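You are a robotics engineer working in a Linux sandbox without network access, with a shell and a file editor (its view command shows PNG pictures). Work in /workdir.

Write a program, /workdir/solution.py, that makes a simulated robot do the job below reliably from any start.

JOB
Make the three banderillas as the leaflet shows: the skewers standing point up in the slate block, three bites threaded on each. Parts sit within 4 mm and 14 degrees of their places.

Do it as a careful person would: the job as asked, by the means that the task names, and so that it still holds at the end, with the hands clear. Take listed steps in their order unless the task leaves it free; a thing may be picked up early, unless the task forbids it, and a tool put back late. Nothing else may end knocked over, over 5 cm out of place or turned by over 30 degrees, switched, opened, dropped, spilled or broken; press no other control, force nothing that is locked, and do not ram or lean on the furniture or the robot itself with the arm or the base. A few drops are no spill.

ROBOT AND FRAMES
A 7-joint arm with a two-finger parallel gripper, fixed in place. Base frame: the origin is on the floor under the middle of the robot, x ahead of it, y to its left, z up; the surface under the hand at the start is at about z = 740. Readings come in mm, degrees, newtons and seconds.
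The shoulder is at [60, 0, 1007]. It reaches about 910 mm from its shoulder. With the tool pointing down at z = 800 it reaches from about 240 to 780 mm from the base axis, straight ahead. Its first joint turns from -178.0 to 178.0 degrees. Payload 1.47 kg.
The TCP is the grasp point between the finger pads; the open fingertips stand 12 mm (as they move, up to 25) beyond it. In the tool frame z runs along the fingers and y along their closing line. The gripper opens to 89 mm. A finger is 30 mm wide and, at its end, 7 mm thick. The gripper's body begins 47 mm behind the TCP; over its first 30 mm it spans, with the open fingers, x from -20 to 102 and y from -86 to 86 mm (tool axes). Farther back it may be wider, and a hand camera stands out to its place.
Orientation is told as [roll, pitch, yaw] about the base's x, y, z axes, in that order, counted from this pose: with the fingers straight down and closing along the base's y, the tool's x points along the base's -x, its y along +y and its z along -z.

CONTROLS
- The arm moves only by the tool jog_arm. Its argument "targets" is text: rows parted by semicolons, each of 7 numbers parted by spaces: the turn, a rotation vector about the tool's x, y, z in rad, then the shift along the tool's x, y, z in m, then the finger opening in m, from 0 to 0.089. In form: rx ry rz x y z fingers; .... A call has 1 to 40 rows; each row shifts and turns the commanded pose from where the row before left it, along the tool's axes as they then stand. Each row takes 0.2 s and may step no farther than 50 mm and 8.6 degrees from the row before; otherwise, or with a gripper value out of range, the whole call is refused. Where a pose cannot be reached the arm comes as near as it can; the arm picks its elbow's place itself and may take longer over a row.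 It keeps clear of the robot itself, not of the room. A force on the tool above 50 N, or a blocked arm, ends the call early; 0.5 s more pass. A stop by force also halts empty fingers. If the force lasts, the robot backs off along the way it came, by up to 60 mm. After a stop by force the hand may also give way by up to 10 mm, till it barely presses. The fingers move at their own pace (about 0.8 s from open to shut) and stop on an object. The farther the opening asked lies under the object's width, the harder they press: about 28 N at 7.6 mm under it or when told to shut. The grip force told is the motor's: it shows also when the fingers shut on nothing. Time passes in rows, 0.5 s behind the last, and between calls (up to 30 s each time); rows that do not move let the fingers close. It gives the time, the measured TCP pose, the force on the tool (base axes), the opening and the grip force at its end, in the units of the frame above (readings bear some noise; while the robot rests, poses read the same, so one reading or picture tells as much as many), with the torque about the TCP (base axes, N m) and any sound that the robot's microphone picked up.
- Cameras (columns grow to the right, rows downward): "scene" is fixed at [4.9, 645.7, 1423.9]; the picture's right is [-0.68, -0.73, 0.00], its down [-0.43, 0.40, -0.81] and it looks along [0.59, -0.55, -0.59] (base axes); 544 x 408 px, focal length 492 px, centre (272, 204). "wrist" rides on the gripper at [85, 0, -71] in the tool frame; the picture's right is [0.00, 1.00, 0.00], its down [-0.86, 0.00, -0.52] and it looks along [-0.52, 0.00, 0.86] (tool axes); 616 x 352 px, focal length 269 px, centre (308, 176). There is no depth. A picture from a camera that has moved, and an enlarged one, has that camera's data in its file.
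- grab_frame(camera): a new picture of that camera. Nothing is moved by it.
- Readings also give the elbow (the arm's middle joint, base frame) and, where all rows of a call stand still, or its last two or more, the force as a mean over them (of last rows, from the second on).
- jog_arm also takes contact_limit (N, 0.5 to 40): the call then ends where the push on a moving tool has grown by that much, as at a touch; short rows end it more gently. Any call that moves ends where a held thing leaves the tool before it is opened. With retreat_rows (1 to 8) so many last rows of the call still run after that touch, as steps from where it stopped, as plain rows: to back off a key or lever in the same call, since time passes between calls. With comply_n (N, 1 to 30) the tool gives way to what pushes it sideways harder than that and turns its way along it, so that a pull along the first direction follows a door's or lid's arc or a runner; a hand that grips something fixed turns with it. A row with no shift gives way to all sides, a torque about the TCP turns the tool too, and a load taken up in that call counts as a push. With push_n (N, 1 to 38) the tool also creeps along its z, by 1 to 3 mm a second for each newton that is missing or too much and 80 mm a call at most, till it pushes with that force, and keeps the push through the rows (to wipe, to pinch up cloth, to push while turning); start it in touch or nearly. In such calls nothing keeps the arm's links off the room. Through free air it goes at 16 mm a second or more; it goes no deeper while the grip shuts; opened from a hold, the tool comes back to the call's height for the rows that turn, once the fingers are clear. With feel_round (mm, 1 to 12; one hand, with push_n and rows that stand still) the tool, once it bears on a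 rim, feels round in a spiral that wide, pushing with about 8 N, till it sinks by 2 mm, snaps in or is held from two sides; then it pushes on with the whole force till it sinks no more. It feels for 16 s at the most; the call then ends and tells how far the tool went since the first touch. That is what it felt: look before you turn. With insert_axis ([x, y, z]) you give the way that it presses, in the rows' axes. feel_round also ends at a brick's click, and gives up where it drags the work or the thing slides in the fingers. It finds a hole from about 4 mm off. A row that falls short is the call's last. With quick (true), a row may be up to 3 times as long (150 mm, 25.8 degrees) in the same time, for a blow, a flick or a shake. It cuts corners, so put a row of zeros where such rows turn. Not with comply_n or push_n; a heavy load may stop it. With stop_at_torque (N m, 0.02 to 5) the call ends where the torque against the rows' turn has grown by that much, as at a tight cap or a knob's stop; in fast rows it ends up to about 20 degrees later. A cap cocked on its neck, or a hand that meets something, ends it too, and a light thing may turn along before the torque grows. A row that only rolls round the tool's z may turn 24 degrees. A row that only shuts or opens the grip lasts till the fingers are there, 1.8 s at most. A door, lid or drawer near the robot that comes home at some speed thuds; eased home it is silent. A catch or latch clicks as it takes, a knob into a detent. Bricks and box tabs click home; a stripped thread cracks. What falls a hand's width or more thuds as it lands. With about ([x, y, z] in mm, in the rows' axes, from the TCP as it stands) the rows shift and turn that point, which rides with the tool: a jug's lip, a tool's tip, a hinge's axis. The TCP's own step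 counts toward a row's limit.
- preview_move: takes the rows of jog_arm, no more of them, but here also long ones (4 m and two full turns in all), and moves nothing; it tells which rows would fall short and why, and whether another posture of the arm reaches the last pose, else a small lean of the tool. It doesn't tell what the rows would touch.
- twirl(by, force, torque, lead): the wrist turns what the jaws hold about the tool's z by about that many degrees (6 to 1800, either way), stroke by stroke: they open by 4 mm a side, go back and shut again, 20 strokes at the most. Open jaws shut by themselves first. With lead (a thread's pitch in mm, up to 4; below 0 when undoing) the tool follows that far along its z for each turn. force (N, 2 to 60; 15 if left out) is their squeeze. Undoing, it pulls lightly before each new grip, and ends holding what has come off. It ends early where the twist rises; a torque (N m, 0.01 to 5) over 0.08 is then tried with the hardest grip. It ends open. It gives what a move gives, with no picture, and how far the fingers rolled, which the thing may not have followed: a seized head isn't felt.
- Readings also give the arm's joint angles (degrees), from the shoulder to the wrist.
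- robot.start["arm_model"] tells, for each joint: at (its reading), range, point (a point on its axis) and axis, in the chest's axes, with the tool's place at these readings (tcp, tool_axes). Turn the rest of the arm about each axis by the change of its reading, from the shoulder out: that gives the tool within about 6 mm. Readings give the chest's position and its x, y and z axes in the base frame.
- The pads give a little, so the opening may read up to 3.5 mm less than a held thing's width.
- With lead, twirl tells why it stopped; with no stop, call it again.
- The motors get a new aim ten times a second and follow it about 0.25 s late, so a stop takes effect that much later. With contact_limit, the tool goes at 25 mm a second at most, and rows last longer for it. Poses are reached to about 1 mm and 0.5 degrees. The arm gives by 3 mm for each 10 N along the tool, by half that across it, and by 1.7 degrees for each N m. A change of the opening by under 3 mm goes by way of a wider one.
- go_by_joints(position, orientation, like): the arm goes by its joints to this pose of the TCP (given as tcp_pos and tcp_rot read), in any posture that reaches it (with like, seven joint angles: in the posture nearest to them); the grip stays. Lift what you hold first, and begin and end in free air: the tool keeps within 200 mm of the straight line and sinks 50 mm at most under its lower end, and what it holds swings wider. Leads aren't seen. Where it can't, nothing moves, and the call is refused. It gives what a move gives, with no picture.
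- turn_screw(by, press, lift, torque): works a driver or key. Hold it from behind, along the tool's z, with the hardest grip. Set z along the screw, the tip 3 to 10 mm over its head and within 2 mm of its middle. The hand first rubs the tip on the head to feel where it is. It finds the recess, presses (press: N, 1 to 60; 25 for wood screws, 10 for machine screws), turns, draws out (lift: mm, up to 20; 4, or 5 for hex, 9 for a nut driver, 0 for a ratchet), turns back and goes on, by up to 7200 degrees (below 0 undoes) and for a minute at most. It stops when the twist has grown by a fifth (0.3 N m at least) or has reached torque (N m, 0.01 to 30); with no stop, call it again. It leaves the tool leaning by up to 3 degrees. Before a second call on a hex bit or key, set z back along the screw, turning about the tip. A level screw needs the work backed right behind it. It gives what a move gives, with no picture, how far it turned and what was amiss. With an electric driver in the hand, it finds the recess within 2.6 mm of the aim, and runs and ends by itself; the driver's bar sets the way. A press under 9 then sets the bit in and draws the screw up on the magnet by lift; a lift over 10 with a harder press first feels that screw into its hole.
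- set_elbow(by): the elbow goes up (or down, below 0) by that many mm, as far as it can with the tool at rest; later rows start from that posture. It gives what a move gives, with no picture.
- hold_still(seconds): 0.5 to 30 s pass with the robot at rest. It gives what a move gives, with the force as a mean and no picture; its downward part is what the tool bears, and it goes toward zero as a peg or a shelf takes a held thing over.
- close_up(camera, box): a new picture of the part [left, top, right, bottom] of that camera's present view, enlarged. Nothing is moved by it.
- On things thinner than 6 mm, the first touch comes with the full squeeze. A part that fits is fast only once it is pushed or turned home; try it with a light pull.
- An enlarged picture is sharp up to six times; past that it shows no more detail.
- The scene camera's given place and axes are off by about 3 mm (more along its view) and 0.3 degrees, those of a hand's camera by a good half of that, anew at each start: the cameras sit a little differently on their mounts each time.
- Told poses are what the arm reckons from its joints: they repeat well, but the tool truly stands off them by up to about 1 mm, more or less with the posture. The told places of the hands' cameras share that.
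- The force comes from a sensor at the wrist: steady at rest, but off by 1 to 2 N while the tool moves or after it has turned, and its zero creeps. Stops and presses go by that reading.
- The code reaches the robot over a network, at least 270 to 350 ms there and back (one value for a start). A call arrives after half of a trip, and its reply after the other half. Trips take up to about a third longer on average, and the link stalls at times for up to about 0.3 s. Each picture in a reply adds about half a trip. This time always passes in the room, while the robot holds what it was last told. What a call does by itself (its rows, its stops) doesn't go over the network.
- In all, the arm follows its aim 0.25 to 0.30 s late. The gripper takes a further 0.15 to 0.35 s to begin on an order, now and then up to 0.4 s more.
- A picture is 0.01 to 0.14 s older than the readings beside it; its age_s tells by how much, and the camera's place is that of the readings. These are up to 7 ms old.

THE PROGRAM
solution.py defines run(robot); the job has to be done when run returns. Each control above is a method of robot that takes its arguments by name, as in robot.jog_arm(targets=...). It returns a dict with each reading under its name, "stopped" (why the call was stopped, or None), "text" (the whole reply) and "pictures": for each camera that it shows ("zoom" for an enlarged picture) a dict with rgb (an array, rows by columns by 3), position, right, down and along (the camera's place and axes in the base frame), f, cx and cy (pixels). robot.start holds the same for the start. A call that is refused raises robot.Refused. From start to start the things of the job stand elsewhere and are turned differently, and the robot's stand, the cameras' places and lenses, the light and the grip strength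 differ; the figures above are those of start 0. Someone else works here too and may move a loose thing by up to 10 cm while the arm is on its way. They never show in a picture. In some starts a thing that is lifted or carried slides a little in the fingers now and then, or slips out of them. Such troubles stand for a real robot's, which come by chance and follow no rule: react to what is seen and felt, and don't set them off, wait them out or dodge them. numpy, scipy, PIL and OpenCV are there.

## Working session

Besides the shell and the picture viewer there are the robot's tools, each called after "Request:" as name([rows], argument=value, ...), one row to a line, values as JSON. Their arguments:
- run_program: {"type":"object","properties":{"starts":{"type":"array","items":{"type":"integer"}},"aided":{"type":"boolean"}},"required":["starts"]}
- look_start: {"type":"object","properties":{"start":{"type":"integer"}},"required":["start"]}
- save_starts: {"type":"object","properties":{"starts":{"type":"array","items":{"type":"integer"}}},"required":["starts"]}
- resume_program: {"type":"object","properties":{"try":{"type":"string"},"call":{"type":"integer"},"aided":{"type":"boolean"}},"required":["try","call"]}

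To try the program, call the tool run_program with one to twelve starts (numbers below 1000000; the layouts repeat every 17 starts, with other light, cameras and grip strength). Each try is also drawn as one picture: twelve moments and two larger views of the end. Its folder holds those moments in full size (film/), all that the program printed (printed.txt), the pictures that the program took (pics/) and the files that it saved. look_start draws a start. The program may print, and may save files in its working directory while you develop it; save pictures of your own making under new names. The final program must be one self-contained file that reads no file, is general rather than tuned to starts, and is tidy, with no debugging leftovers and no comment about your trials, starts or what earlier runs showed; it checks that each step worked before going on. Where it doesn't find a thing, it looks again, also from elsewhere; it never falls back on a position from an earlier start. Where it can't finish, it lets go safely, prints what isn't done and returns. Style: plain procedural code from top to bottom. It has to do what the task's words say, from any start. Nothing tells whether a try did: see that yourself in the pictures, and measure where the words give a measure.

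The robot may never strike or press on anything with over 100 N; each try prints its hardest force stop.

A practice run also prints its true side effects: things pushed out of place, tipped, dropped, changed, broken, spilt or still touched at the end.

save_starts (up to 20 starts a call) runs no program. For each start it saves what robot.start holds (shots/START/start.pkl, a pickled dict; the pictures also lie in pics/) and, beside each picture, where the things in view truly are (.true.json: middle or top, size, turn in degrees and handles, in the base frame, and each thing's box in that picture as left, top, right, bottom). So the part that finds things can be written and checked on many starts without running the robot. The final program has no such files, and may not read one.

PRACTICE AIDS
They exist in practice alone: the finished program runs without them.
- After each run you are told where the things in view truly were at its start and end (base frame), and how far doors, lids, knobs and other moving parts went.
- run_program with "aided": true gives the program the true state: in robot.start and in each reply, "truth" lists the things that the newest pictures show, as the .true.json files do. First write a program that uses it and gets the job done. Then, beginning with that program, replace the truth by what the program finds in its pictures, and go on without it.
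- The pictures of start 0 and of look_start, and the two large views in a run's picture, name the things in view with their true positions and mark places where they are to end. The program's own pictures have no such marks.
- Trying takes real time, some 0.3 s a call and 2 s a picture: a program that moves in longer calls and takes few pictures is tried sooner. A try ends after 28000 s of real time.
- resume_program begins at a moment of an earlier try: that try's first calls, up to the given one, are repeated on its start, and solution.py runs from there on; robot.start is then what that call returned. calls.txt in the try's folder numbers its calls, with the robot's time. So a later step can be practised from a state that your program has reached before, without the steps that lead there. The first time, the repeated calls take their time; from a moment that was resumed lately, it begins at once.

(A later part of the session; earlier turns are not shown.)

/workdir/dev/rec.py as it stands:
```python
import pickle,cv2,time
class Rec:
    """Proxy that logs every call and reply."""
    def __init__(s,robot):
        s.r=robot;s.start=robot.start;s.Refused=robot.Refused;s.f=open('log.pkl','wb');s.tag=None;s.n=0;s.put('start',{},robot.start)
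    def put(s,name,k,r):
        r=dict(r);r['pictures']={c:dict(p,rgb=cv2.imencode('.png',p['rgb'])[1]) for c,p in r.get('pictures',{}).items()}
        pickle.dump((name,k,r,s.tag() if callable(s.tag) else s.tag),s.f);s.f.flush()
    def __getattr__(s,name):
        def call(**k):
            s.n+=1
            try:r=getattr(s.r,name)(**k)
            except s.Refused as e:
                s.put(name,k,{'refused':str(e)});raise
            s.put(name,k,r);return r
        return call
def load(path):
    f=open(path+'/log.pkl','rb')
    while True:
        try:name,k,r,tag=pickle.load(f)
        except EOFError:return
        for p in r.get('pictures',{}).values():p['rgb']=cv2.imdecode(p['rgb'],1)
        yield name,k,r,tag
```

```bash
cd /workdir && ls runs/029_start1012 runs/029_start1012/film; for r in runs/029*; do echo "$r printed: $(wc -c < $r/printed.txt)"; done; head -c 2500 runs/029_start1012/calls.txt; echo; sed -n 40,75p runs/029_start1012/calls.txt | cut -c1-260; ls runs/029_start1012/pics | head; ls runs/029_start1012/pics | wc -l
```

```text
runs/029_start1012:
calls.txt
film
film.png
pics
printed.txt
solution.py

runs/029_start1012/film:
00_0s.png
01_24s.png
02_50s.png
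03_89s.png
04_120s.png
05_156s.png
06_200s.png
07_259s.png
08_331s.png
09_440s.png
10_542s.png
11_646s.png
runs/029_start1003 printed: 0
runs/029_start1004 printed: 0
runs/029_start1005 printed: 0
runs/029_start1006 printed: 0
runs/029_start1007 printed: 0
runs/029_start1008 printed: 0
runs/029_start1009 printed: 0
runs/029_start1010 printed: 0
runs/029_start1011 printed: 0
runs/029_start1012 printed: 0
runs/029_start1013 printed: 0
runs/029_start1014 printed: 0
1 3.6 s go_by_joints
2 5.6 s jog_arm
3 6.0 s grab_frame
4 6.5 s close_up
5 8.3 s grab_frame
6 10.2 s go_by_joints
7 10.6 s grab_frame
8 12.9 s go_by_joints
9 13.3 s grab_frame
10 16.1 s jog_arm
11 16.5 s grab_frame
12 17.1 s close_up
13 17.7 s close_up
14 18.2 s close_up
15 18.8 s close_up
16 19.4 s close_up
17 19.9 s close_up
18 20.6 s close_up
19 21.2 s close_up
20 21.9 s close_up
21 22.6 s close_up
22 23.2 s close_up
23 23.8 s close_up
24 24.4 s close_up
25 25.0 s close_up
26 25.5 s close_up
27 28.1 s jog_arm
28 28.4 s grab_frame
29 29.0 s close_up
30 29.8 s close_up
31 30.4 s close_up
32 33.1 s jog_arm
33 33.5 s grab_frame
34 37.9 s jog_arm
35 38.2 s grab_frame
36 38.9 s close_up
37 44.5 s jog_arm
38 44.8 s grab_frame
39 45.3 s close_up
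40 46.8 s jog_arm
41 49.6 s jog_arm
42 51.3 s jog_arm
43 53.1 s jog_arm
44 61.3 s jog_arm
45 61.7 s grab_frame
46 62.2 s close_up
47 64.4 s jog_arm
48 71.7 s jog_arm
49 73.4 s jog_arm
50 73.7 s grab_frame
51 74.2 s close_up
52 77.3 s jog_arm
53 82.9 s jog_arm
54 83.3 s grab_frame
55 84.0 s close_up
56 89.0 s jog_arm
57 89.3 s grab_frame
58 89.8 s close_up
59 91.2 s jog_arm
60 94.1 s jog_arm
61 96.1 s jog_arm
62 97.7 s jog_arm
63 98.2 s grab_frame
64 98.6 s close_up
65 105.6 s jog_arm
66 108.8 s jog_arm
67 110.5 s jog_arm
68 112.1 s jog_arm
69 114.6 s jog_arm
70 114.9 s grab_frame
71 115.6 s close_up
72 120.3 s jog_arm
73 120.6 s grab_frame
74 121.2 s close_up
75 122.6 s jog_arm
76 125.3 s jog_arm
77 127.2 s jog_arm
78 128.8 s jog_arm
79 134.4 s jog_arm
80 134.8 s grab_frame
81 135.3 s close_up
82 137.5 s jog_arm
83 144.6 s jog_arm
84 146.3 s jog_arm
85 146.7 s grab_frame
86 147.2 s close_up
87 150.2 s jog_arm
88 155.8 s jog_arm
89 156.2 s grab_frame
90 156.8 s close_up
91 162.4 s jog_arm
92 162.7 s grab_frame
93 163.2 s close_up
94 164.7 s jog_arm
95 167.5 s jog_arm
96 169.2 s jog_arm
97 170.9 s jog_arm
98 178.6 s jog_arm
99 179.1 s grab_frame
100 179.6 s close_up
101 181.9 s jog_arm
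102 189.1 s jog_arm
103 190.8 s jog_arm
104 191.1 s grab_frame
105 191.6 s close_up
106 194.7 s jog_arm
107 200.5 s jog_arm
108 202.2 s go_by_joints
109 202.6 s grab_frame
110 203.2 s close_up
111 208.2 s jog_arm
112 208.5 s grab_frame
113 209.1 s close_up
114 210.6 s jog_arm
115 213.2 s jog_arm
116 215.2 s jog_arm
117 216.8 s jog_arm
118 222.5 s jog_arm
119 222.9 s grab_frame
120 223.4 s close_up
121 225.1 s jog_arm
122 225.5 s grab_frame
123 226.0 s close_up
124 228.5 s jog_arm
125 230.4 s jog_arm
126 232.0 s jog_arm
127 233.3 s jog_arm
1
40 46.8 s jog_arm
41 49.6 s jog_arm
42 51.3 s jog_arm
43 53.1 s jog_arm
44 61.3 s jog_arm
45 61.7 s grab_frame
46 62.2 s close_up
47 64.4 s jog_arm
48 71.7 s jog_arm
49 73.4 s jog_arm
50 73.7 s grab_frame
51 74.2 s close_up
52 77.3 s jog_arm
53 82.9 s jog_arm
54 83.3 s grab_frame
55 84.0 s close_up
56 89.0 s jog_arm
57 89.3 s grab_frame
58 89.8 s close_up
59 91.2 s jog_arm
60 94.1 s jog_arm
61 96.1 s jog_arm
62 97.7 s jog_arm
63 98.2 s grab_frame
64 98.6 s close_up
65 105.6 s jog_arm
66 108.8 s jog_arm
67 110.5 s jog_arm
68 112.1 s jog_arm
69 114.6 s jog_arm
70 114.9 s grab_frame
71 115.6 s close_up
72 120.3 s jog_arm
73 120.6 s grab_frame
74 121.2 s close_up
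75 122.6 s jog_arm
000_scene.json
000_scene.png
000_wrist.json
000_wrist.png
004_wrist.json
004_wrist.png
005_zoom.json
005_zoom.png
006_wrist.json
006_wrist.png
308
```

View /workdir/runs/029_start1012/film.png

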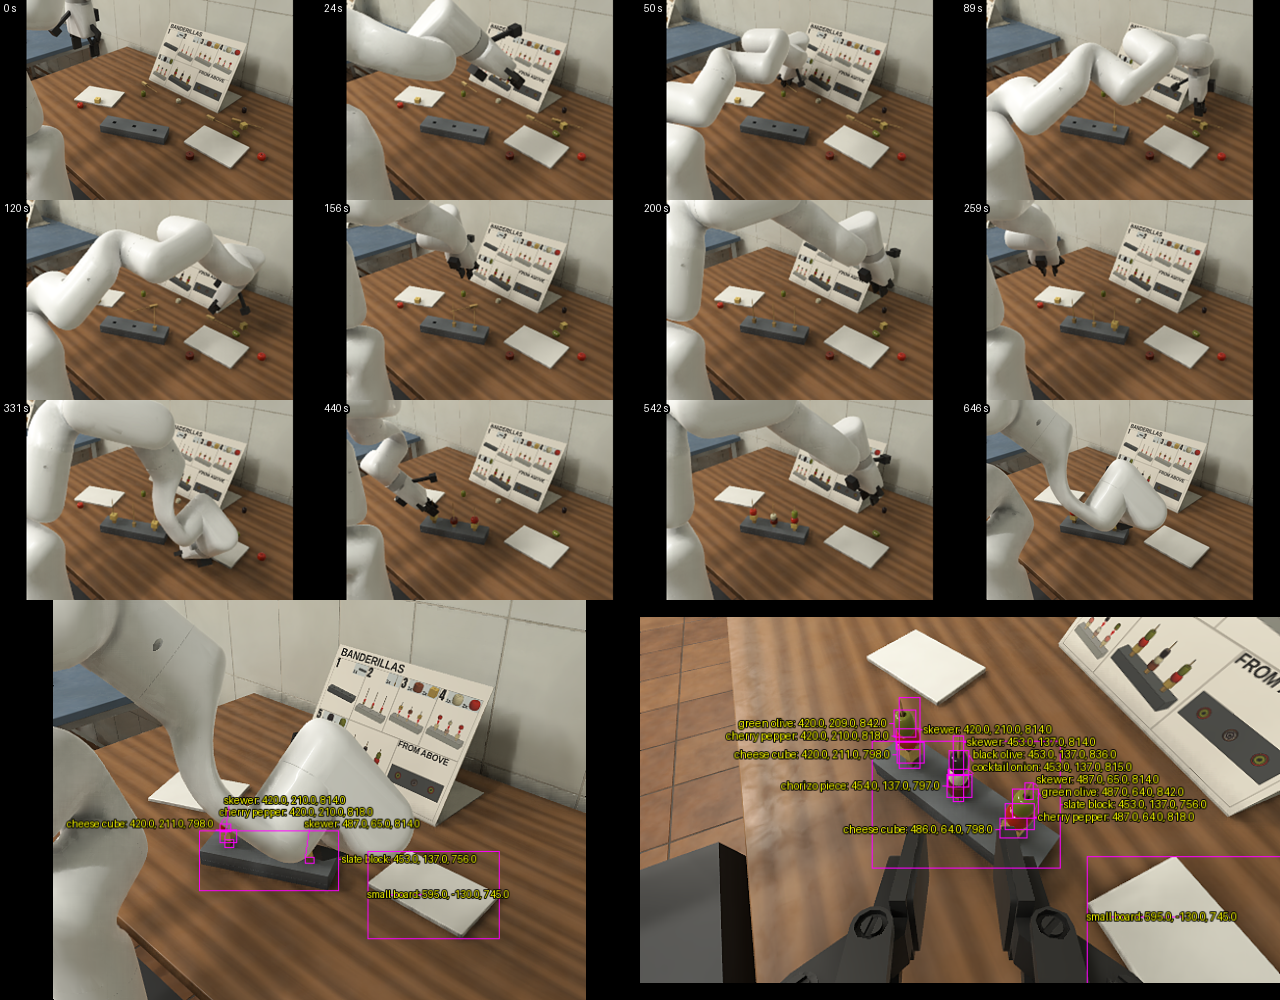

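```bash
cd /workdir && cat > dev/ends029.py <<'E'
import numpy as np
# slate(x,y,yaw); then sk,ch,pe,go,sk,cho,on,bo,sk,ch,pe,go as (x,y,z,yaw)
D={
1003:((412,88,147),[(345,131,814,-123),(480,45,798,57),(480,46,818,0),(344,131,842,0),(412,88,814,-122),(412,88,797,0),(412,88,815,0),(412,87,836,0),(480,45,814,-123),(344,131,798,58),(343,131,818,0),(479,44,842,0)]),
1004:((597,128,-25),[(670,93,814,64),(524,162,798,-25),(670,93,818,0),(526,162,842,0),(597,128,814,64),(598,128,797,0),(598,127,815,0),(598,128,836,0),(525,162,814,66),(670,93,798,65),(525,162,818,0),(671,93,842,0)]),
1005:((422,177,-28),[(492,139,814,-118),(492,139,798,-28),(350,214,818,0),(351,215,842,0),(421,177,814,-118),(420,177,797,0),(421,177,815,0),(421,178,836,0),(351,214,814,-118),(351,214,798,62),(492,139,818,0),(493,139,842,0)]),
1006:((548,-29,-99),[(548,-29,814,-98),(560,50,798,-99),(536,-108,818,0),(560,50,842,0),(536,-108,814,-99),(547,-30,797,0),(547,-29,815,0),(547,-29,836,0),(560,50,814,-99),(536,-108,798,-9),(560,50,818,0),(536,-107,842,0)]),
1007:((520,277,-88),[(524,196,814,2),(524,196,798,2),(518,357,818,0),(518,357,842,0),(521,277,814,2),(520,277,797,0),(520,277,815,0),(520,277,836,0),(517,357,814,3),(517,356,798,92),(524,196,818,0),(524,196,842,0)]),
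1008:((470,21,-166),[(469,21,814,-76),(392,2,798,104),(548,41,818,0),(548,41,842,0),(547,41,814,-76),(470,21,797,0),(470,21,815,0),(469,20,836,0),(392,1,814,-76),(548,41,798,104),(392,2,818,0),(391,0,842,0)]),
1009:((567,23,1),[(487,21,814,-87),(487,22,798,-89),(648,25,818,0),(487,21,842,0),(647,25,814,-89),(568,22,797,0),(568,23,815,0),(568,23,836,0),(567,23,814,-88),(648,26,798,-179),(487,21,818,0),(649,25,842,0)]),
1010:((423,152,145),[(357,197,814,-124),(490,107,798,-124),(358,196,818,0),(489,107,842,0),(489,107,814,-125),(423,151,797,0),(423,152,815,0),(423,151,836,0),(423,152,814,-125),(357,197,798,55),(490,107,818,0),(357,197,842,0)]),
1011:((445,49,-95),[(439,-31,814,-97),(452,128,798,175),(438,-31,818,0),(452,130,842,0),(453,129,814,175),(446,49,797,0),(445,49,815,0),(445,49,836,0),(446,49,814,175),(439,-31,798,-95),(453,128,818,0),(439,-31,842,0)]),
1012:((453,137,-65),[(487,65,814,113),(420,211,798,114),(420,210,818,0),(487,64,842,0),(420,210,814,-66),(454,137,797,0),(453,137,815,0),(453,137,836,0),(453,137,814,-65),(486,64,798,114),(487,64,818,0),(420,209,842,0)]),
1013:((639,73,-48),[(639,73,814,-48),(693,13,798,132),(693,13,818,0),(585,134,842,0),(585,133,814,42),(639,74,797,0),(639,73,815,0),(640,72,836,0),(692,14,814,42),(585,133,798,42),(586,134,818,0),(693,12,842,0)]),
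1014:((476,76,-113),[(445,3,814,157),(445,3,798,-23),(508,150,818,0),(509,150,842,0),(508,149,814,-23),(477,76,797,0),(476,76,815,0),(475,76,836,0),(476,76,814,159),(508,149,798,67),(445,3,818,0),(444,3,842,0)]),
}
for s,((x,y,a),P) in D.items():
    u=np.array([np.cos(np.radians(a)),np.sin(np.radians(a))]);H=np.array([x,y])+np.outer([-80,0,80],u)
    d=np.linalg.norm(np.array(P)[:,None,:2]-H,axis=2);h=d.argmin(1)
    ok=sorted(h[[0,4,8]])==[0,1,2] and all(sorted(h[[i,i+8]])==[0,2] for i in(1,2,3)) and (h[5:8]==1).all()
    print(s,ok,'worst mm %.1f'%d.min(1).max(),'worst deg',max(abs((P[i][3]-a+45)%90-45) for i in(0,1,4,8,9)))
E
python dev/ends029.py
python - <<'E'
import glob,cv2,numpy as np
ims=[]
for r in sorted(glob.glob('runs/029*')):
    f=sorted(glob.glob(r+'/pics/*_wrist.png'))[-1]
    im=cv2.imread(f)[20:300,128:488]
    im=cv2.resize(im,None,fx=1.15,fy=1.15)
    cv2.putText(im,r[-4:],(5,18),0,0.6,(0,255,255),2);ims.append(im)
cv2.imwrite('pics/ends029.png',np.vstack([np.hstack(ims[i:i+4]) for i in (0,4,8)]))
for r in sorted(glob.glob('runs/029*')):
    s=''.join({'jog_arm':'j','grab_frame':'F','close_up':'z','go_by_joints':'G'}[l.split()[3]] for l in open(r+'/calls.txt') if len(l.split())>3)
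    print(r[-4:],s)
E
cat runs/029*/calls.txt | awk 'NF>4' | head; cmp solution.py runs/029_start1003/solution.py && echo same
```

```text
1003 True worst mm 2.0 worst deg 1
1004 True worst mm 1.9 worst deg 1
1005 True worst mm 2.0 worst deg 0
1006 True worst mm 1.4 worst deg 1
1007 True worst mm 1.6 worst deg 1
1008 True worst mm 2.1 worst deg 0
1009 True worst mm 2.1 worst deg 2
1010 True worst mm 2.0 worst deg 1
1011 True worst mm 1.3 worst deg 2
1012 True worst mm 1.7 worst deg 2
1013 True worst mm 1.6 worst deg 0
1014 True worst mm 1.8 worst deg 2
1003 GjFzFGFGFjFzzzzzzzzzzjFzzzjFzjFzjFzjjjjjFzjjjFzjjFzjFzjjjjjFzjjjFzjjFzjFzjjjjjFzjjjFzjjFzjFzjjjjjFzjFzjjFzjjjjFzjjGFzzjFzjjjjjFzjFzjjFzjjjjFzjjFzjFzjjjjjjFzjFzjFzjjjjjFzjjjjFzjjFzjFzjjjjjjFzjjjjFzjjFzjFzjjjjjFzjjjjFzjjGFzjFzjjjjjFzjjjjFzjjjjGjFzzjFzjjjjjFzjjjjFzjjFzjFzjjjjjFzjjjjFzjjGFzjFzjjjjjFzjjjjFzjjFzzzj
1004 GjFzFGFGFjFzzzzzzzzjFzzzjFzjFzzjFzjjjjjjFzjjjFzjjFzzjFzjjjjjjFzjjjFzjjFzjFzjjjjjFzjjjFzjjFzzzjFzjjjjjFzjFzjjFzjjjjFzjjFjFjFzzjGFzjFzjjjjjjFzjFzjjFzjjjjFzjjGFzjFzjjjjjFzjjjjFzjjFzjFzjjjjjFzjjjjFzjjFzjFzjjjjjFzjjjjFzjjGFzjFzjjjjjFzjjjjFzjjFzjjGGjFzjjjjjjjjjFzjjjjFzjjGFzjFzjjjjjFzjjjjFzjjGFzjFzjjjjjFzjjjjFzjjFzzzj
1005 GjFzFGFGFjFzzzzzzzzzjFzzzjFjFzjFzjjjjjFzjjjFzjjFzjFzjjjjjFzjjjFzjjFzzjFzjjjjjFzjjjFzjjFzjFzjjjjjFzjFzjjFzjjjjFzjjGFzzjFzjjjjjFzjFzjjFzjjjjFzjjGFzzjFzjjjjjFzjjjjFzjjGFzjFzjjjjjFzjjjjFzjjGFzjFzjjjjjFzjjjjFzjjFzjFzjjjjjFzjjjjFzjjGFzjFzjFzjFzjFzjjjjjFzjjjjFzjjGFzjFzjjjjjFzjjjjFzjjjjjGjFzzjFzjjjjjFzjjjjFzjjFzzzj
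1006 GjFzFGFGFjFzzzzzzzzzzzjFzzzzjFjFzzzjFzjjjjjFzjjjFzjjFzzjFzjjjjjFzjjjFzjjFzjFzjjjjjFzjjjFzjjGFzjFzjjjjjFzjFzjjFzjjjjFzjjFzjFzjjjjjFzjFzjjFzjjjjFzjjFzjFzjjjjjFzjjjjFzjjFzjFzjjjjjFzjjjjFzjjFzjFzjjjjjFzjjjjFzjjFzjFzjjjjjFzjFzjFzjjjjjFzjjjjFzjjGFzzzjFzjjjjjFzjjjjFzjjGFzjFzjjjjjFzjjjjFzjjFzjFzjjjjjFzjjjjFzjjFzzzj
1007 GjFzFGFGFjFzzzzzzzzzjFzzjFzjFzjFzjjjjjFzjjjFzjjFzzzjFzjjjjjFzjjjFzjjGFzzzjFzjjjjjFzjjjFzjjGFzzjFzjjjjjFzjFzjjFzjjjjFzjjGFzzjFzjjjjjFzjFzjjFzjjjjFzjjGFzjFzjjjjjFzjjjjFzjjGFzjFzjjjjjFzjjjjFzjjFzjFzjjjjjFzjjjjFzjjGFzjFzjjjjjFzjjjjFzjjGFzzjFzjjjjjFzjjjjFzjjFzjFzjjjjjFzjjjjFzjjFzzjFzjjjjjFzjjjjFzjjFzzzj
1008 GjFzFGFGFjFzzzzzzzzzzzjFzjFzjFzzjFzjjjjjFzjjjFzjjGFzjFzjjjjjFzjjjFzjjGFzjFzjjjjjFzjjjFzjjFzjFzjjjjjFzjFzjjFzjjjjFzjjFzjFzjjjjjFzjFzjjFzjjjjFzjjFzjFzjjjjjFzjjjjFzjjFzjFzjjjjjFzjjjjFzjjjjGjFzjFzjjjjjFzjjjjFzjjGFzjFzjjjjjFzjjjjFzjjFzjFzjjjjjjFzzzzzzjFzjFzjFzjjjjjFzjjjjFzjjGFzjFzjjjjjFzjjjjFzjjFzjFzjjjjjFzjjjjFzjjFzzzj
1009 GjFzFGFGFjFzzzzzzzzzjFzzzjFzzjFzjFzjjjjjFzjjjFzjjFzzjFzjjjjjFzjjjFzjjFzjFzjjjjjFzjjjFzjjFzzjFzjjjjjFzjFzjjFzjjjjFzjjGFzjFzjjjjjFzjFzjFzjFzjjFzjjjjFzjjFjFjFzjGFzjFzjjjjjFzjjjjFzjjGFzjFzjjjjjFzjjjjFzjjGFzjFzjjjjjFzjjjjFzjjGFzjFzjjjjjFzjjjjFzjjFzjFzjjjjjFzjjjjFzjjGFzjFzjjjjjFzjjjjFzjjFzjFzjjjjjFzjjjjFzjjjFzzzj
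1010 GjFzFGFGFjFzzzzzzzzzzjFzzzzzzjFjFzjFzjjjjjFzjjjFzjjFzjFzjjjjjFzjjjFzjjFzjFzjjjjjFzjjjFzjjFzjFzjFzjFzjFzjjjjjFzjFzjjFzjjjjFzjjFzjFzjjjjjFzjFzjjFzjjjjFzjjGFzjFzjjjjjFzjjjjFzjjFzzzjFzjjjjjFzjjjjFzjjGFzjFzjjjjjFzjjjjFzjjGFzjFzjjjjjFzjjjjFzjjFzjFzjjjjjFzjjjjFzjjFzjFzjjjjjFzjjjjFzjjFzjFzjjjjjFzjjjjFzjjjFzzzj
1011 GjFzFGFGFjFzzzzzzzzzzjFzzzjFzjFzzjFzjjjjFzjjjjjFzjFzjjjjjFzjjjFzjjGFzjFzjjjjjFzjjjFzjjGFzjFzjjjjjjFzjjjFzjjGFzjFzjjjjjFzjFzjFzjjFzjFzjjjjFzjjFzjFzjjjjjFzjFzjjFzjjjjFzjjGFzjFzjjjjjFzjjjjFzjjGFzjFzjjjjjFzjjjjFzjjGFzjFzjjjjjFzjjjjFzjjFzjFzjjjjjFzjjjjFzjjGFzjFzjjjjjFzjjjjFzjjjjGjFzjFzjjjjjFzjjjjFzjjGFzjFzjjjjjFzjjjjFzjjFzzzj
1012 GjFzFGFGFjFzzzzzzzzzzzzzzzjFzzzjFjFzjFzjjjjjFzjjjFzjjFzjFzjjjjFzjjjjjFzjFzjjjjjFzjjjFzjjFzjFzjjjjjFzjjjFzjjGFzjFzjjjjjFzjFzjjjjFzjFzjjjjFzjjFzjFzjjjjjFzjFzjjFzjjjjFzjjjjGjFzjFzjjjjjFzjjjjFzjjFzjFzjjjjjFzjjjjFzjjjjGjFzjFzjjjjjFzjjjjFzjjFzzjFzjjjjjFzjjjjFzjjFzzjFzjjjjjFzjjjjFzjjjjGjFzjFzjjjjjFzjFzzzzzjFzjjjjFzjjFzjFzjjjjjFzjjjjFzjjFzzzj
1013 GjFzFGFGFjFzzzzzzzzzzzjFzzjFjFzjFzjjjjjFzjjjFzjjFzjFzjjjjjFzjjjFzjjGFzzjFzjjjjjFzjjjFzjjjjGjFzjFzjFzjFzjFzjjjjjFzjFzjjFzjjjjFzjjFzjFzjjjjjFzjFzjjFzjjjjFzjjGFzjFzjjjjjFzjjjjFzjjGFzjFzjjjjjFzjjjjFzjjGFzjFzjjjjjFzjjjjFzjjGFzjFzjjjjjFzjjjjFzjjFzjFzjjjjjFzjjjjFzjjGFzjjGGjFzjjjjjFzjjjjFzjjGFzjFzjjjjjFzjjjjFzjjFzzzj
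1014 GjFzFGFGFjFzzzzzzzzzzzjFzzjFzjFzjFzjjjjjFzjjjFzjjFzjFzjjjjjjFzjjjFzjjjGGjFzjFzjjjjjFzjjjFzjjFzjFzjjjjjFzjFzjjFzjjjjFzjjFzjFzjjjjjjFzjFzzjFzjjjjjjFzjFzjjFzjjjjFzjjGFzjFzjjjjjFzjjjjFzjjGFzjFzjjjjjFzjjjjFzjjGFzjFzjjjjjFzjjjjFzjjGFzjFzjjjjjFzjjjjFzjjFzjFzjjjjjFzjjjjFzjjGFzjFzjjjjjFzjjjjFzjjFzzjFzjjjjjFzjjjjFzjjFzzzj
same
```

View /workdir/pics/ends029.png

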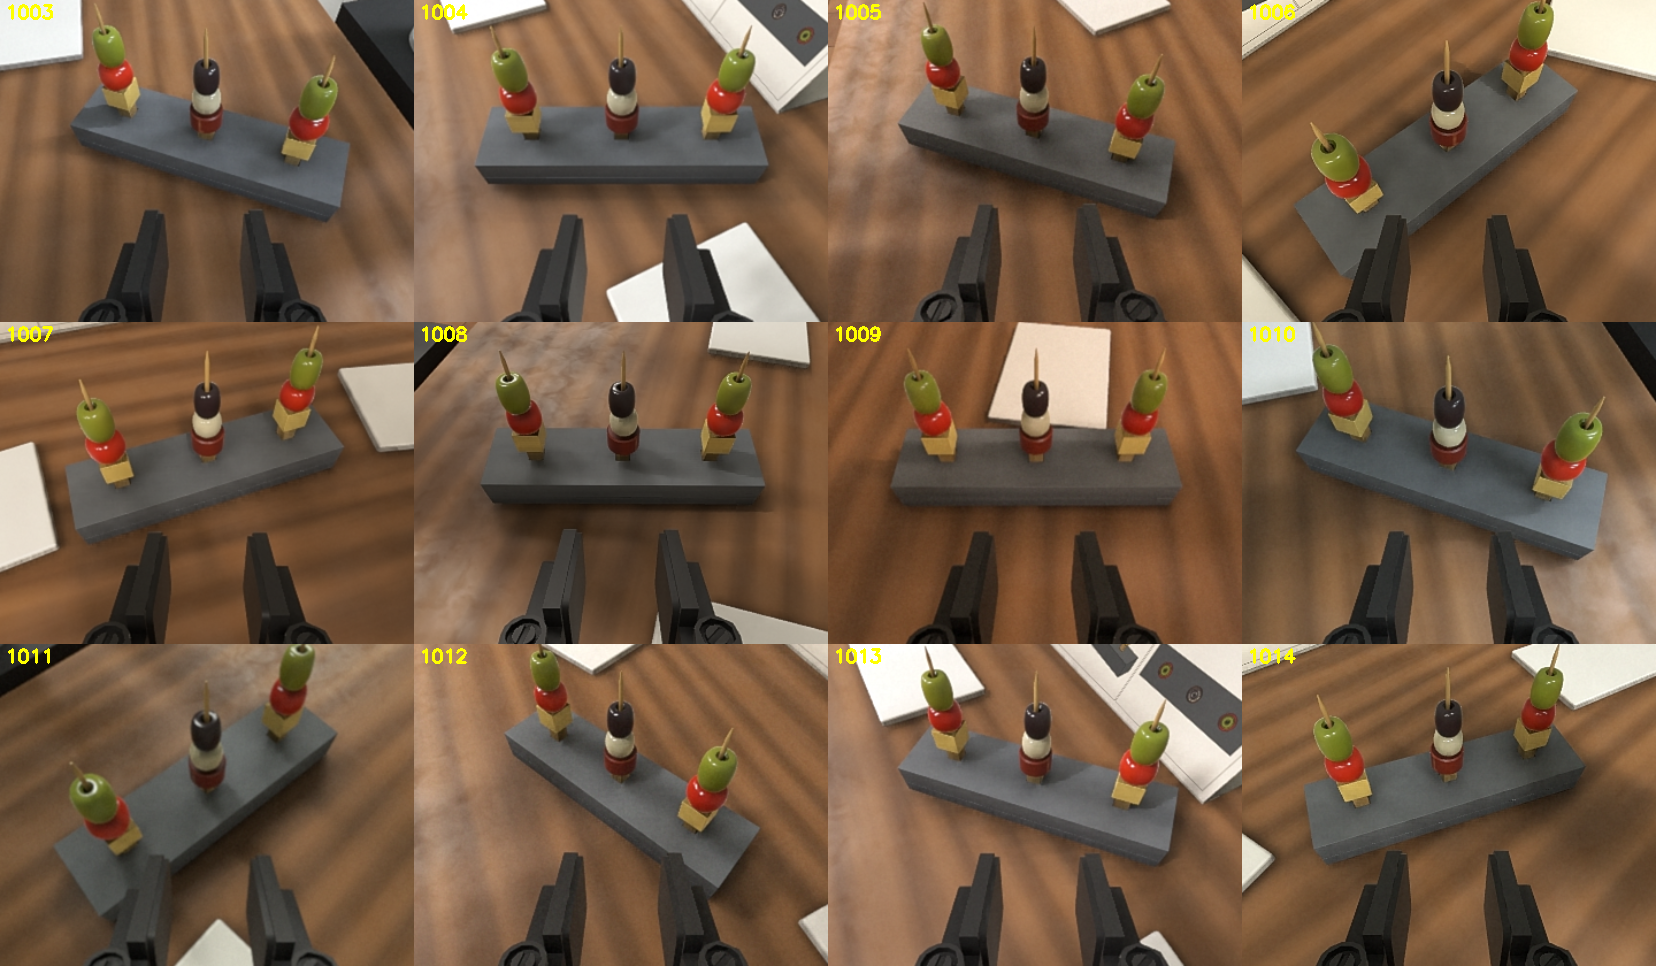

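```bash
cd /workdir && cat dev/rv.py; cat runs/029_start1006/pics/004_wrist.json; cat > dev/seq.py <<'E'
import sys,re,glob
for r in sys.argv[1:]:
    s=''.join({'jog_arm':'j','grab_frame':'F','close_up':'z','go_by_joints':'G'}[l.split()[3]] for l in open(r+'/calls.txt') if len(l.split())>3)
    ok=re.compile(r'[jG]+Fz+[jG]+Fzj{5,}(?:[jG]*)Fz(?:jjjFzj|jFzjjFzjjjjFzj|jjjjFzj)')
    pos=re.match(r'GjFzF.*?jFz*jFz*jFz*',s).end();out=[];n=0
    for m in ok.finditer(s,pos):
        if m.start()>pos:out.append('%d:%s'%(pos+1,s[pos:m.start()]))
        pos=m.end();n+=1
    out.append('end:'+s[pos:])
    print(r.split('start')[1],n,*out)
E
python dev/seq.py runs/029*
```

```text
"""Replay helpers: views of a recorded run."""
import sys,re;sys.path.insert(0,'/workdir/dev')
from rec import load
from prog import *
import prog
from p1 import draw,mont,KN
def replay(run,upto=10**9,want=None):
    run='/workdir/runs/'+run
    S.update(cast=None,boards=[],slate=None,leaflet=[],loose=[],built=[0,0,0],held=None,misses=[]);S['camera shift']=np.zeros(3)
    m=re.search(r'(\d+) \d+s +camera_error -> (\[.*?\])',open(run+'/trace.txt').read());out={};T=[]
    for i,(n,k,r,tag) in enumerate(load(run)):
        if i>upto:break
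        if m and i>int(m[1]):S['camera shift']=np.array(eval(m[2]))
        if 'tcp_pos' in r:note(r)
        T=r.get('truth',T)
        v={'i':i,'tag':tag,'n':n,'p':S['p'],'R':S['R'],'w':S['width'],'k':k,'truth':T,'r':{a:b for a,b in r.items() if a!='pictures'}}
        if n in('grab_frame','close_up') and 'pictures' in r and (S['cast'] is None or want is None or want(i,tag)):
            p=list(r['pictures'].values())[0];v.update(make_view(p));v['rgb']=p['rgb']
        out[i]=v
    return out
def at(v):S.update(p=v['p'],R=v['R'],width=v['w'])
if __name__=='__main__':
    ids=list(map(int,sys.argv[3:]));ims=[]
    for i,(n,k,r,tag) in enumerate(load('/workdir/runs/'+sys.argv[1])):
        if i in ids:
            im=cv2.resize(list(r['pictures'].values())[0]['rgb'],(616,352));cv2.putText(im,str(i),(5,20),0,.7,(0,255,0),2);ims.append(im)
        if i>=max(ids):break
    mont(ims,int(sys.argv[2]),'/workdir/pics/a.png')
{"position": [455.7, 105.9, 1168.8], "right": [0.2594, -0.9658, -0.0023], "down": [-0.9374, -0.2512, -0.2412], "along": [0.2324, 0.0648, -0.9705], "f": 268.6, "cx": 308.0, "cy": 176.0, "age_s": 0.03}1003 12 143:jFzjFzjjjjjjFz end:jFzzzj
1004 12 118:jFjFjFzz end:jFzzzj
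1005 12 226:jGFzjFzjFz end:jFzzzj
1006 12 206:jFzjFzjjjjjFz end:jFzzzj
1007 12 end:jFzzzj
1008 12 228:jFzjFzjjjjjjFzzzzzzjFz end:jFzzzj
1009 11 116:jGFzjFzjjjjjFzjFzjFzjFzjjFzjjjjFzjjFjFjFz end:jjFzzzj
1010 12 89:jFzjFzjFz end:jjFzzzj
1011 11 30:jFzzjFzjjjjFz 107:jGFzjFzjjjjjFzjFzjFzjjFzjFzjjjjFz end:jFzzzj
1012 10 53:jFzjFzjjjjFz 107:jGFzjFzjjjjjFzjFzjjjjFzjFzjjjjFz 277:jjjGjFzjFzjjjjjFzjFzzzzzjFzjjjjFz end:jFzzzj
1013 12 88:jjjGjFzjFzjFz end:jFzzzj
1014 12 119:jFzjFzjjjjjjFz end:jFzzzj
```

Request:
run_program(starts=[1015,1016,1017,1018,1019])

```text
start 1015: the program ran to its end; ended at 597 s after 307 calls; force stops 0; side effects: none; picture: runs/030_start1015/film.png
truly, at the start (base frame, mm): slate block middle [519.0, 73.0, 756.0], turned -85.0 degrees; skewer middle [715.0, 269.0, 746.0], turned 90.0 degrees; cheese cube middle [736.0, 164.0, 750.0], turned 103.0 degrees; cherry pepper middle [464.0, 307.0, 750.0], turned -120.0 degrees; green olive middle [558.0, 457.0, 750.0], turned -174.0 degrees; skewer middle [827.0, -163.0, 746.0], turned 82.0 degrees; chorizo piece middle [363.0, -29.0, 749.0], turned -129.0 degrees; cocktail onion middle [548.0, 322.0, 759.0], turned 20.0 degrees; black olive middle [618.0, 141.0, 751.0], turned 93.0 degrees; skewer middle [709.0, -157.0, 746.0], turned 83.0 degrees; cheese cube middle [476.0, -160.0, 750.0], turned 176.0 degrees; cherry pepper middle [776.0, -70.0, 750.0], turned -41.0 degrees; green olive middle [543.0, -158.0, 763.0], turned -98.0 degrees; small board middle [596.0, -205.0, 745.0], turned -97.0 degrees
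truly, at the end (base frame, mm): slate block middle [519.0, 73.0, 756.0], turned -85.0 degrees; skewer middle [519.0, 72.0, 814.0], turned -84.0 degrees; cheese cube middle [526.0, -7.0, 798.0], turned -175.0 degrees; cherry pepper middle [512.0, 153.0, 818.0], turned -149.0 degrees; green olive middle [526.0, -7.0, 842.0], turned 12.0 degrees; skewer middle [526.0, -7.0, 814.0], turned -85.0 degrees; chorizo piece middle [518.0, 72.0, 797.0], turned 160.0 degrees; cocktail onion middle [518.0, 73.0, 815.0], turned 13.0 degrees; black olive middle [518.0, 72.0, 836.0], turned 148.0 degrees; skewer middle [512.0, 152.0, 814.0], turned -85.0 degrees; cheese cube middle [511.0, 152.0, 798.0], turned 95.0 degrees; cherry pepper middle [525.0, -8.0, 818.0], turned -44.0 degrees; green olive middle [511.0, 153.0, 842.0], turned -119.0 degrees; small board middle [606.0, 337.0, 745.0], turned -93.0 degrees

start 1016: the program ran to its end; ended at 612 s after 330 calls; force stops 0; side effects: none; picture: runs/030_start1016/film.png
truly, at the start (base frame, mm): slate block middle [558.0, 121.0, 756.0], turned -170.0 degrees; skewer middle [671.0, 466.0, 746.0], turned 73.0 degrees; cheese cube middle [473.0, 239.0, 750.0], turned 143.0 degrees; cherry pepper middle [572.0, 458.0, 760.0], turned -46.0 degrees; green olive middle [659.0, 259.0, 753.0], turned 72.0 degrees; skewer middle [767.0, -72.0, 746.0], turned 93.0 degrees; chorizo piece middle [718.0, -72.0, 753.0], turned 89.0 degrees; cocktail onion middle [617.0, 332.0, 749.0], turned -170.0 degrees; black olive middle [719.0, 92.0, 751.0], turned 19.0 degrees; skewer middle [690.0, -98.0, 746.0], turned 101.0 degrees; cheese cube middle [619.0, -130.0, 760.0], turned -118.0 degrees; cherry pepper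 middle [566.0, -150.0, 760.0], turned 50.0 degrees; green olive middle [718.0, -105.0, 753.0], turned 103.0 degrees; small board middle [532.0, -77.0, 745.0], turned -66.0 degrees
truly, at the end (base frame, mm): slate block middle [558.0, 121.0, 756.0], turned -170.0 degrees; skewer middle [480.0, 107.0, 814.0], turned -80.0 degrees; cheese cube middle [637.0, 135.0, 798.0], turned 99.0 degrees; cherry pepper middle [479.0, 107.0, 818.0], turned 48.0 degrees; green olive middle [480.0, 106.0, 842.0], turned 70.0 degrees; skewer middle [558.0, 121.0, 814.0], turned -80.0 degrees; chorizo piece middle [558.0, 121.0, 797.0], turned 168.0 degrees; cocktail onion middle [558.0, 120.0, 815.0], turned -176.0 degrees; black olive middle [558.0, 121.0, 836.0], turned 23.0 degrees; skewer middle [637.0, 134.0, 814.0], turned -81.0 degrees; cheese cube middle [480.0, 107.0, 798.0], turned -80.0 degrees; cherry pepper middle [636.0, 135.0, 818.0], turned 41.0 degrees; green olive middle [637.0, 134.0, 842.0], turned 106.0 degrees; small board middle [507.0, 490.0, 745.0], turned -62.0 degrees; leaflet middle [895.0, 237.0, 873.0], turned -91.0 degrees; small board middle [532.0, -77.0, 745.0], turned -66.0 degrees

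start 1017: the program ran to its end; ended at 606 s after 324 calls; force stops 0; side effects: none; picture: runs/030_start1017/film.png
truly, at the start (base frame, mm): slate block middle [491.0, 281.0, 756.0], turned -101.0 degrees; skewer middle [700.0, 520.0, 746.0], turned 99.0 degrees; cheese cube middle [660.0, 398.0, 750.0], turned -79.0 degrees; cherry pepper middle [606.0, 170.0, 750.0], turned -124.0 degrees; green olive middle [335.0, 318.0, 753.0], turned -7.0 degrees; skewer middle [766.0, 18.0, 746.0], turned 108.0 degrees; chorizo piece middle [680.0, 236.0, 749.0], turned -75.0 degrees; cocktail onion middle [452.0, 474.0, 749.0], turned 60.0 degrees; black olive middle [857.0, 8.0, 751.0], turned 109.0 degrees; skewer middle [702.0, -42.0, 746.0], turned 105.0 degrees; cheese cube middle [643.0, 330.0, 750.0], turned -54.0 degrees; cherry pepper middle [667.0, -73.0, 750.0], turned 83.0 degrees; green olive middle [646.0, 52.0, 763.0], turned -105.0 degrees; small board middle [578.0, 11.0, 745.0], turned -102.0 degrees
truly, at the end (base frame, mm): slate block middle [491.0, 281.0, 756.0], turned -101.0 degrees; skewer middle [506.0, 359.0, 814.0], turned -11.0 degrees; cheese cube middle [477.0, 202.0, 798.0], turned 169.0 degrees; cherry pepper middle [507.0, 359.0, 818.0], turned -155.0 degrees; green olive middle [507.0, 359.0, 842.0], turned -4.0 degrees; skewer middle [477.0, 202.0, 814.0], turned -11.0 degrees; chorizo piece middle [492.0, 280.0, 797.0], turned -53.0 degrees; cocktail onion middle [492.0, 280.0, 815.0], turned -18.0 degrees; black olive middle [491.0, 281.0, 836.0], turned 71.0 degrees; skewer middle [492.0, 280.0, 814.0], turned -11.0 degrees; cheese cube middle [506.0, 360.0, 798.0], turned -11.0 degrees; cherry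 pepper middle [476.0, 201.0, 818.0], turned 72.0 degrees; green olive middle [476.0, 202.0, 842.0], turned -141.0 degrees; small board middle [517.0, 592.0, 745.0], turned -101.0 degrees; small board middle [578.0, 11.0, 745.0], turned -102.0 degrees

start 1018: the program ran to its end; ended at 580 s after 301 calls; force stops 0; side effects: none; picture: runs/030_start1018/film.png
truly, at the start (base frame, mm): slate block middle [604.0, 16.0, 756.0], turned -1.0 degrees; skewer middle [740.0, 250.0, 746.0], turned 72.0 degrees; cheese cube middle [466.0, 251.0, 750.0], turned -70.0 degrees; cherry pepper middle [625.0, 323.0, 760.0], turned -115.0 degrees; green olive middle [760.0, 245.0, 750.0], turned 73.0 degrees; skewer middle [768.0, -118.0, 746.0], turned 86.0 degrees; chorizo piece middle [594.0, 164.0, 749.0], turned 73.0 degrees; cocktail onion middle [389.0, 91.0, 749.0], turned -165.0 degrees; black olive middle [594.0, 120.0, 751.0], turned 176.0 degrees; skewer middle [703.0, -122.0, 746.0], turned 76.0 degrees; cheese cube middle [723.0, 114.0, 750.0], turned -108.0 degrees; cherry pepper middle [846.0, -123.0, 750.0], turned 51.0 degrees; green olive middle [461.0, -120.0, 753.0], turned -110.0 degrees; small board middle [595.0, -180.0, 745.0], turned -90.0 degrees
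truly, at the end (base frame, mm): slate block middle [604.0, 16.0, 756.0], turned -1.0 degrees; skewer middle [685.0, 14.0, 814.0], turned -91.0 degrees; cheese cube middle [525.0, 19.0, 798.0], turned -92.0 degrees; cherry pepper middle [525.0, 19.0, 818.0], turned -140.0 degrees; green olive middle [684.0, 16.0, 842.0], turned 23.0 degrees; skewer middle [604.0, 16.0, 814.0], turned -92.0 degrees; chorizo piece middle [605.0, 15.0, 797.0], turned 75.0 degrees; cocktail onion middle [605.0, 16.0, 815.0], turned -167.0 degrees; black olive middle [605.0, 17.0, 836.0], turned -113.0 degrees; skewer middle [525.0, 19.0, 814.0], turned -91.0 degrees; cheese cube middle [685.0, 14.0, 798.0], turned 178.0 degrees; cherry pepper middle [684.0, 15.0, 818.0], turned 121.0 degrees; green olive middle [526.0, 19.0, 842.0], turned -79.0 degrees; small board middle [600.0, 332.0, 745.0], turned -92.0 degrees; leaflet middle [902.0, 160.0, 873.0], turned -88.0 degrees; small board middle [595.0, -180.0, 745.0], turned -90.0 degrees

start 1019: the program ran to its end; ended at 610 s after 319 calls; force stops 0; side effects: none; picture: runs/030_start1019/film.png
truly, at the start (base frame, mm): slate block middle [427.0, 131.0, 756.0], turned 90.0 degrees; skewer middle [747.0, 382.0, 746.0], turned 93.0 degrees; cheese cube middle [594.0, 418.0, 760.0], turned 77.0 degrees; cherry pepper middle [556.0, 210.0, 750.0], turned 39.0 degrees; green olive middle [637.0, 320.0, 750.0], turned 148.0 degrees; skewer middle [662.0, -70.0, 746.0], turned 93.0 degrees; chorizo piece middle [740.0, 194.0, 749.0], turned -64.0 degrees; cocktail onion middle [483.0, 423.0, 749.0], turned 133.0 degrees; black olive middle [592.0, 274.0, 751.0], turned -103.0 degrees; skewer middle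 [713.0, -109.0, 746.0], turned 83.0 degrees; cheese cube middle [578.0, -29.0, 760.0], turned -90.0 degrees; cherry pepper middle [646.0, 177.0, 750.0], turned -56.0 degrees; green olive middle [873.0, -95.0, 753.0], turned -13.0 degrees; small board middle [560.0, -75.0, 745.0], turned -93.0 degrees
truly, at the end (base frame, mm): slate block middle [427.0, 131.0, 756.0], turned 90.0 degrees; skewer middle [427.0, 52.0, 814.0], turned -180.0 degrees; cheese cube middle [428.0, 51.0, 798.0], turned 90.0 degrees; cherry pepper middle [427.0, 212.0, 818.0], turned 53.0 degrees; green olive middle [426.0, 212.0, 842.0], turned -127.0 degrees; skewer middle [427.0, 211.0, 814.0], turned -179.0 degrees; chorizo piece middle [426.0, 131.0, 797.0], turned -108.0 degrees; cocktail onion middle [426.0, 131.0, 815.0], turned 143.0 degrees; black olive middle [427.0, 131.0, 836.0], turned -104.0 degrees; skewer middle [427.0, 131.0, 814.0], turned -180.0 degrees; cheese cube middle [426.0, 211.0, 798.0], turned -89.0 degrees; cherry pepper middle [427.0, 51.0, 818.0], turned -52.0 degrees; green olive middle [426.0, 51.0, 842.0], turned -71.0 degrees; small board middle [560.0, -75.0, 745.0], turned -93.0 degrees; leaflet middle [877.0, 204.0, 873.0], turned -92.0 degrees
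```

```bash
cd /workdir && python - <<'E'
s=open('dev/ends029.py').read()
s=s.replace("\n}\n","""
1015:((519,73,-85),[(519,72,814,-84),(526,-7,798,-175),(512,153,818,0),(526,-7,842,0),(526,-7,814,-85),(518,72,797,0),(518,73,815,0),(518,72,836,0),(512,152,814,-85),(511,152,798,95),(525,-8,818,0),(511,153,842,0)]),
1016:((558,121,-170),[(480,107,814,-80),(637,135,798,99),(479,107,818,0),(480,106,842,0),(558,121,814,-80),(558,121,797,0),(558,120,815,0),(558,121,836,0),(637,134,814,-81),(480,107,798,-80),(636,135,818,0),(637,134,842,0)]),
1017:((491,281,-101),[(506,359,814,-11),(477,202,798,169),(507,359,818,0),(507,359,842,0),(477,202,814,-11),(492,280,797,0),(492,280,815,0),(491,281,836,0),(492,280,814,-11),(506,360,798,-11),(476,201,818,0),(476,202,842,0)]),
1018:((604,16,-1),[(685,14,814,-91),(525,19,798,-92),(525,19,818,0),(684,16,842,0),(604,16,814,-92),(605,15,797,0),(605,16,815,0),(605,17,836,0),(525,19,814,-91),(685,14,798,178),(684,15,818,0),(526,19,842,0)]),
1019:((427,131,90),[(427,52,814,-180),(428,51,798,90),(427,212,818,0),(426,212,842,0),(427,211,814,-179),(426,131,797,0),(426,131,815,0),(427,131,836,0),(427,131,814,-180),(426,211,798,-89),(427,51,818,0),(426,51,842,0)]),
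}
""")
open('dev/ends029.py','w').write(s)
E
python dev/ends029.py | tail -5; python dev/seq.py runs/030*; cat runs/030*/printed.txt
cat > dev/strip.py <<'E'
import sys,glob,cv2,numpy as np,os
rows=[]
for a in sys.argv[2:]:
    s,c=a.split(':');r=glob.glob('/workdir/runs/0[23][09]_start'+s)[0]
    fs=[f for f in sorted(glob.glob(r+'/pics/*_wrist.png')) if int(os.path.basename(f)[:3])>int(c)][:5]
    ims=[]
    for f in fs:
        im=cv2.resize(cv2.imread(f)[:300,118:498],(342,270));cv2.putText(im,s+' '+os.path.basename(f)[:3],(5,18),0,.55,(0,255,255),2);ims.append(im)
    rows.append(np.hstack(ims))
cv2.imwrite('/workdir/pics/'+sys.argv[1],np.vstack(rows))
E
python dev/strip.py s1.png 1003:143 1006:206 1008:228 1014:119; python dev/strip.py s2.png 1009:122 1011:113 1012:113 1012:286 1005:226
```

```text
1015 True worst mm 1.6 worst deg 1
1016 True worst mm 1.4 worst deg 1
1017 True worst mm 1.5 worst deg 0
1018 True worst mm 2.6 worst deg 1
1019 True worst mm 1.4 worst deg 1
1015 12 31:jFzzjFz end:jjFzzzj
1016 11 67:jGFzjFzjjjjFz 218:jjjjGjFzjFzjjjjjFzjFzjFzjjjjjFzjFzjjjjFz 279:jFz end:jFzzzj
1017 12 28:jFzjFzjjjjFz end:jFzzzj
1018 12 end:jFzzzj
1019 11 261:jFzjFzjjjjjFzjFzzzzzjFzjjjjFz end:jjFzzzj
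```

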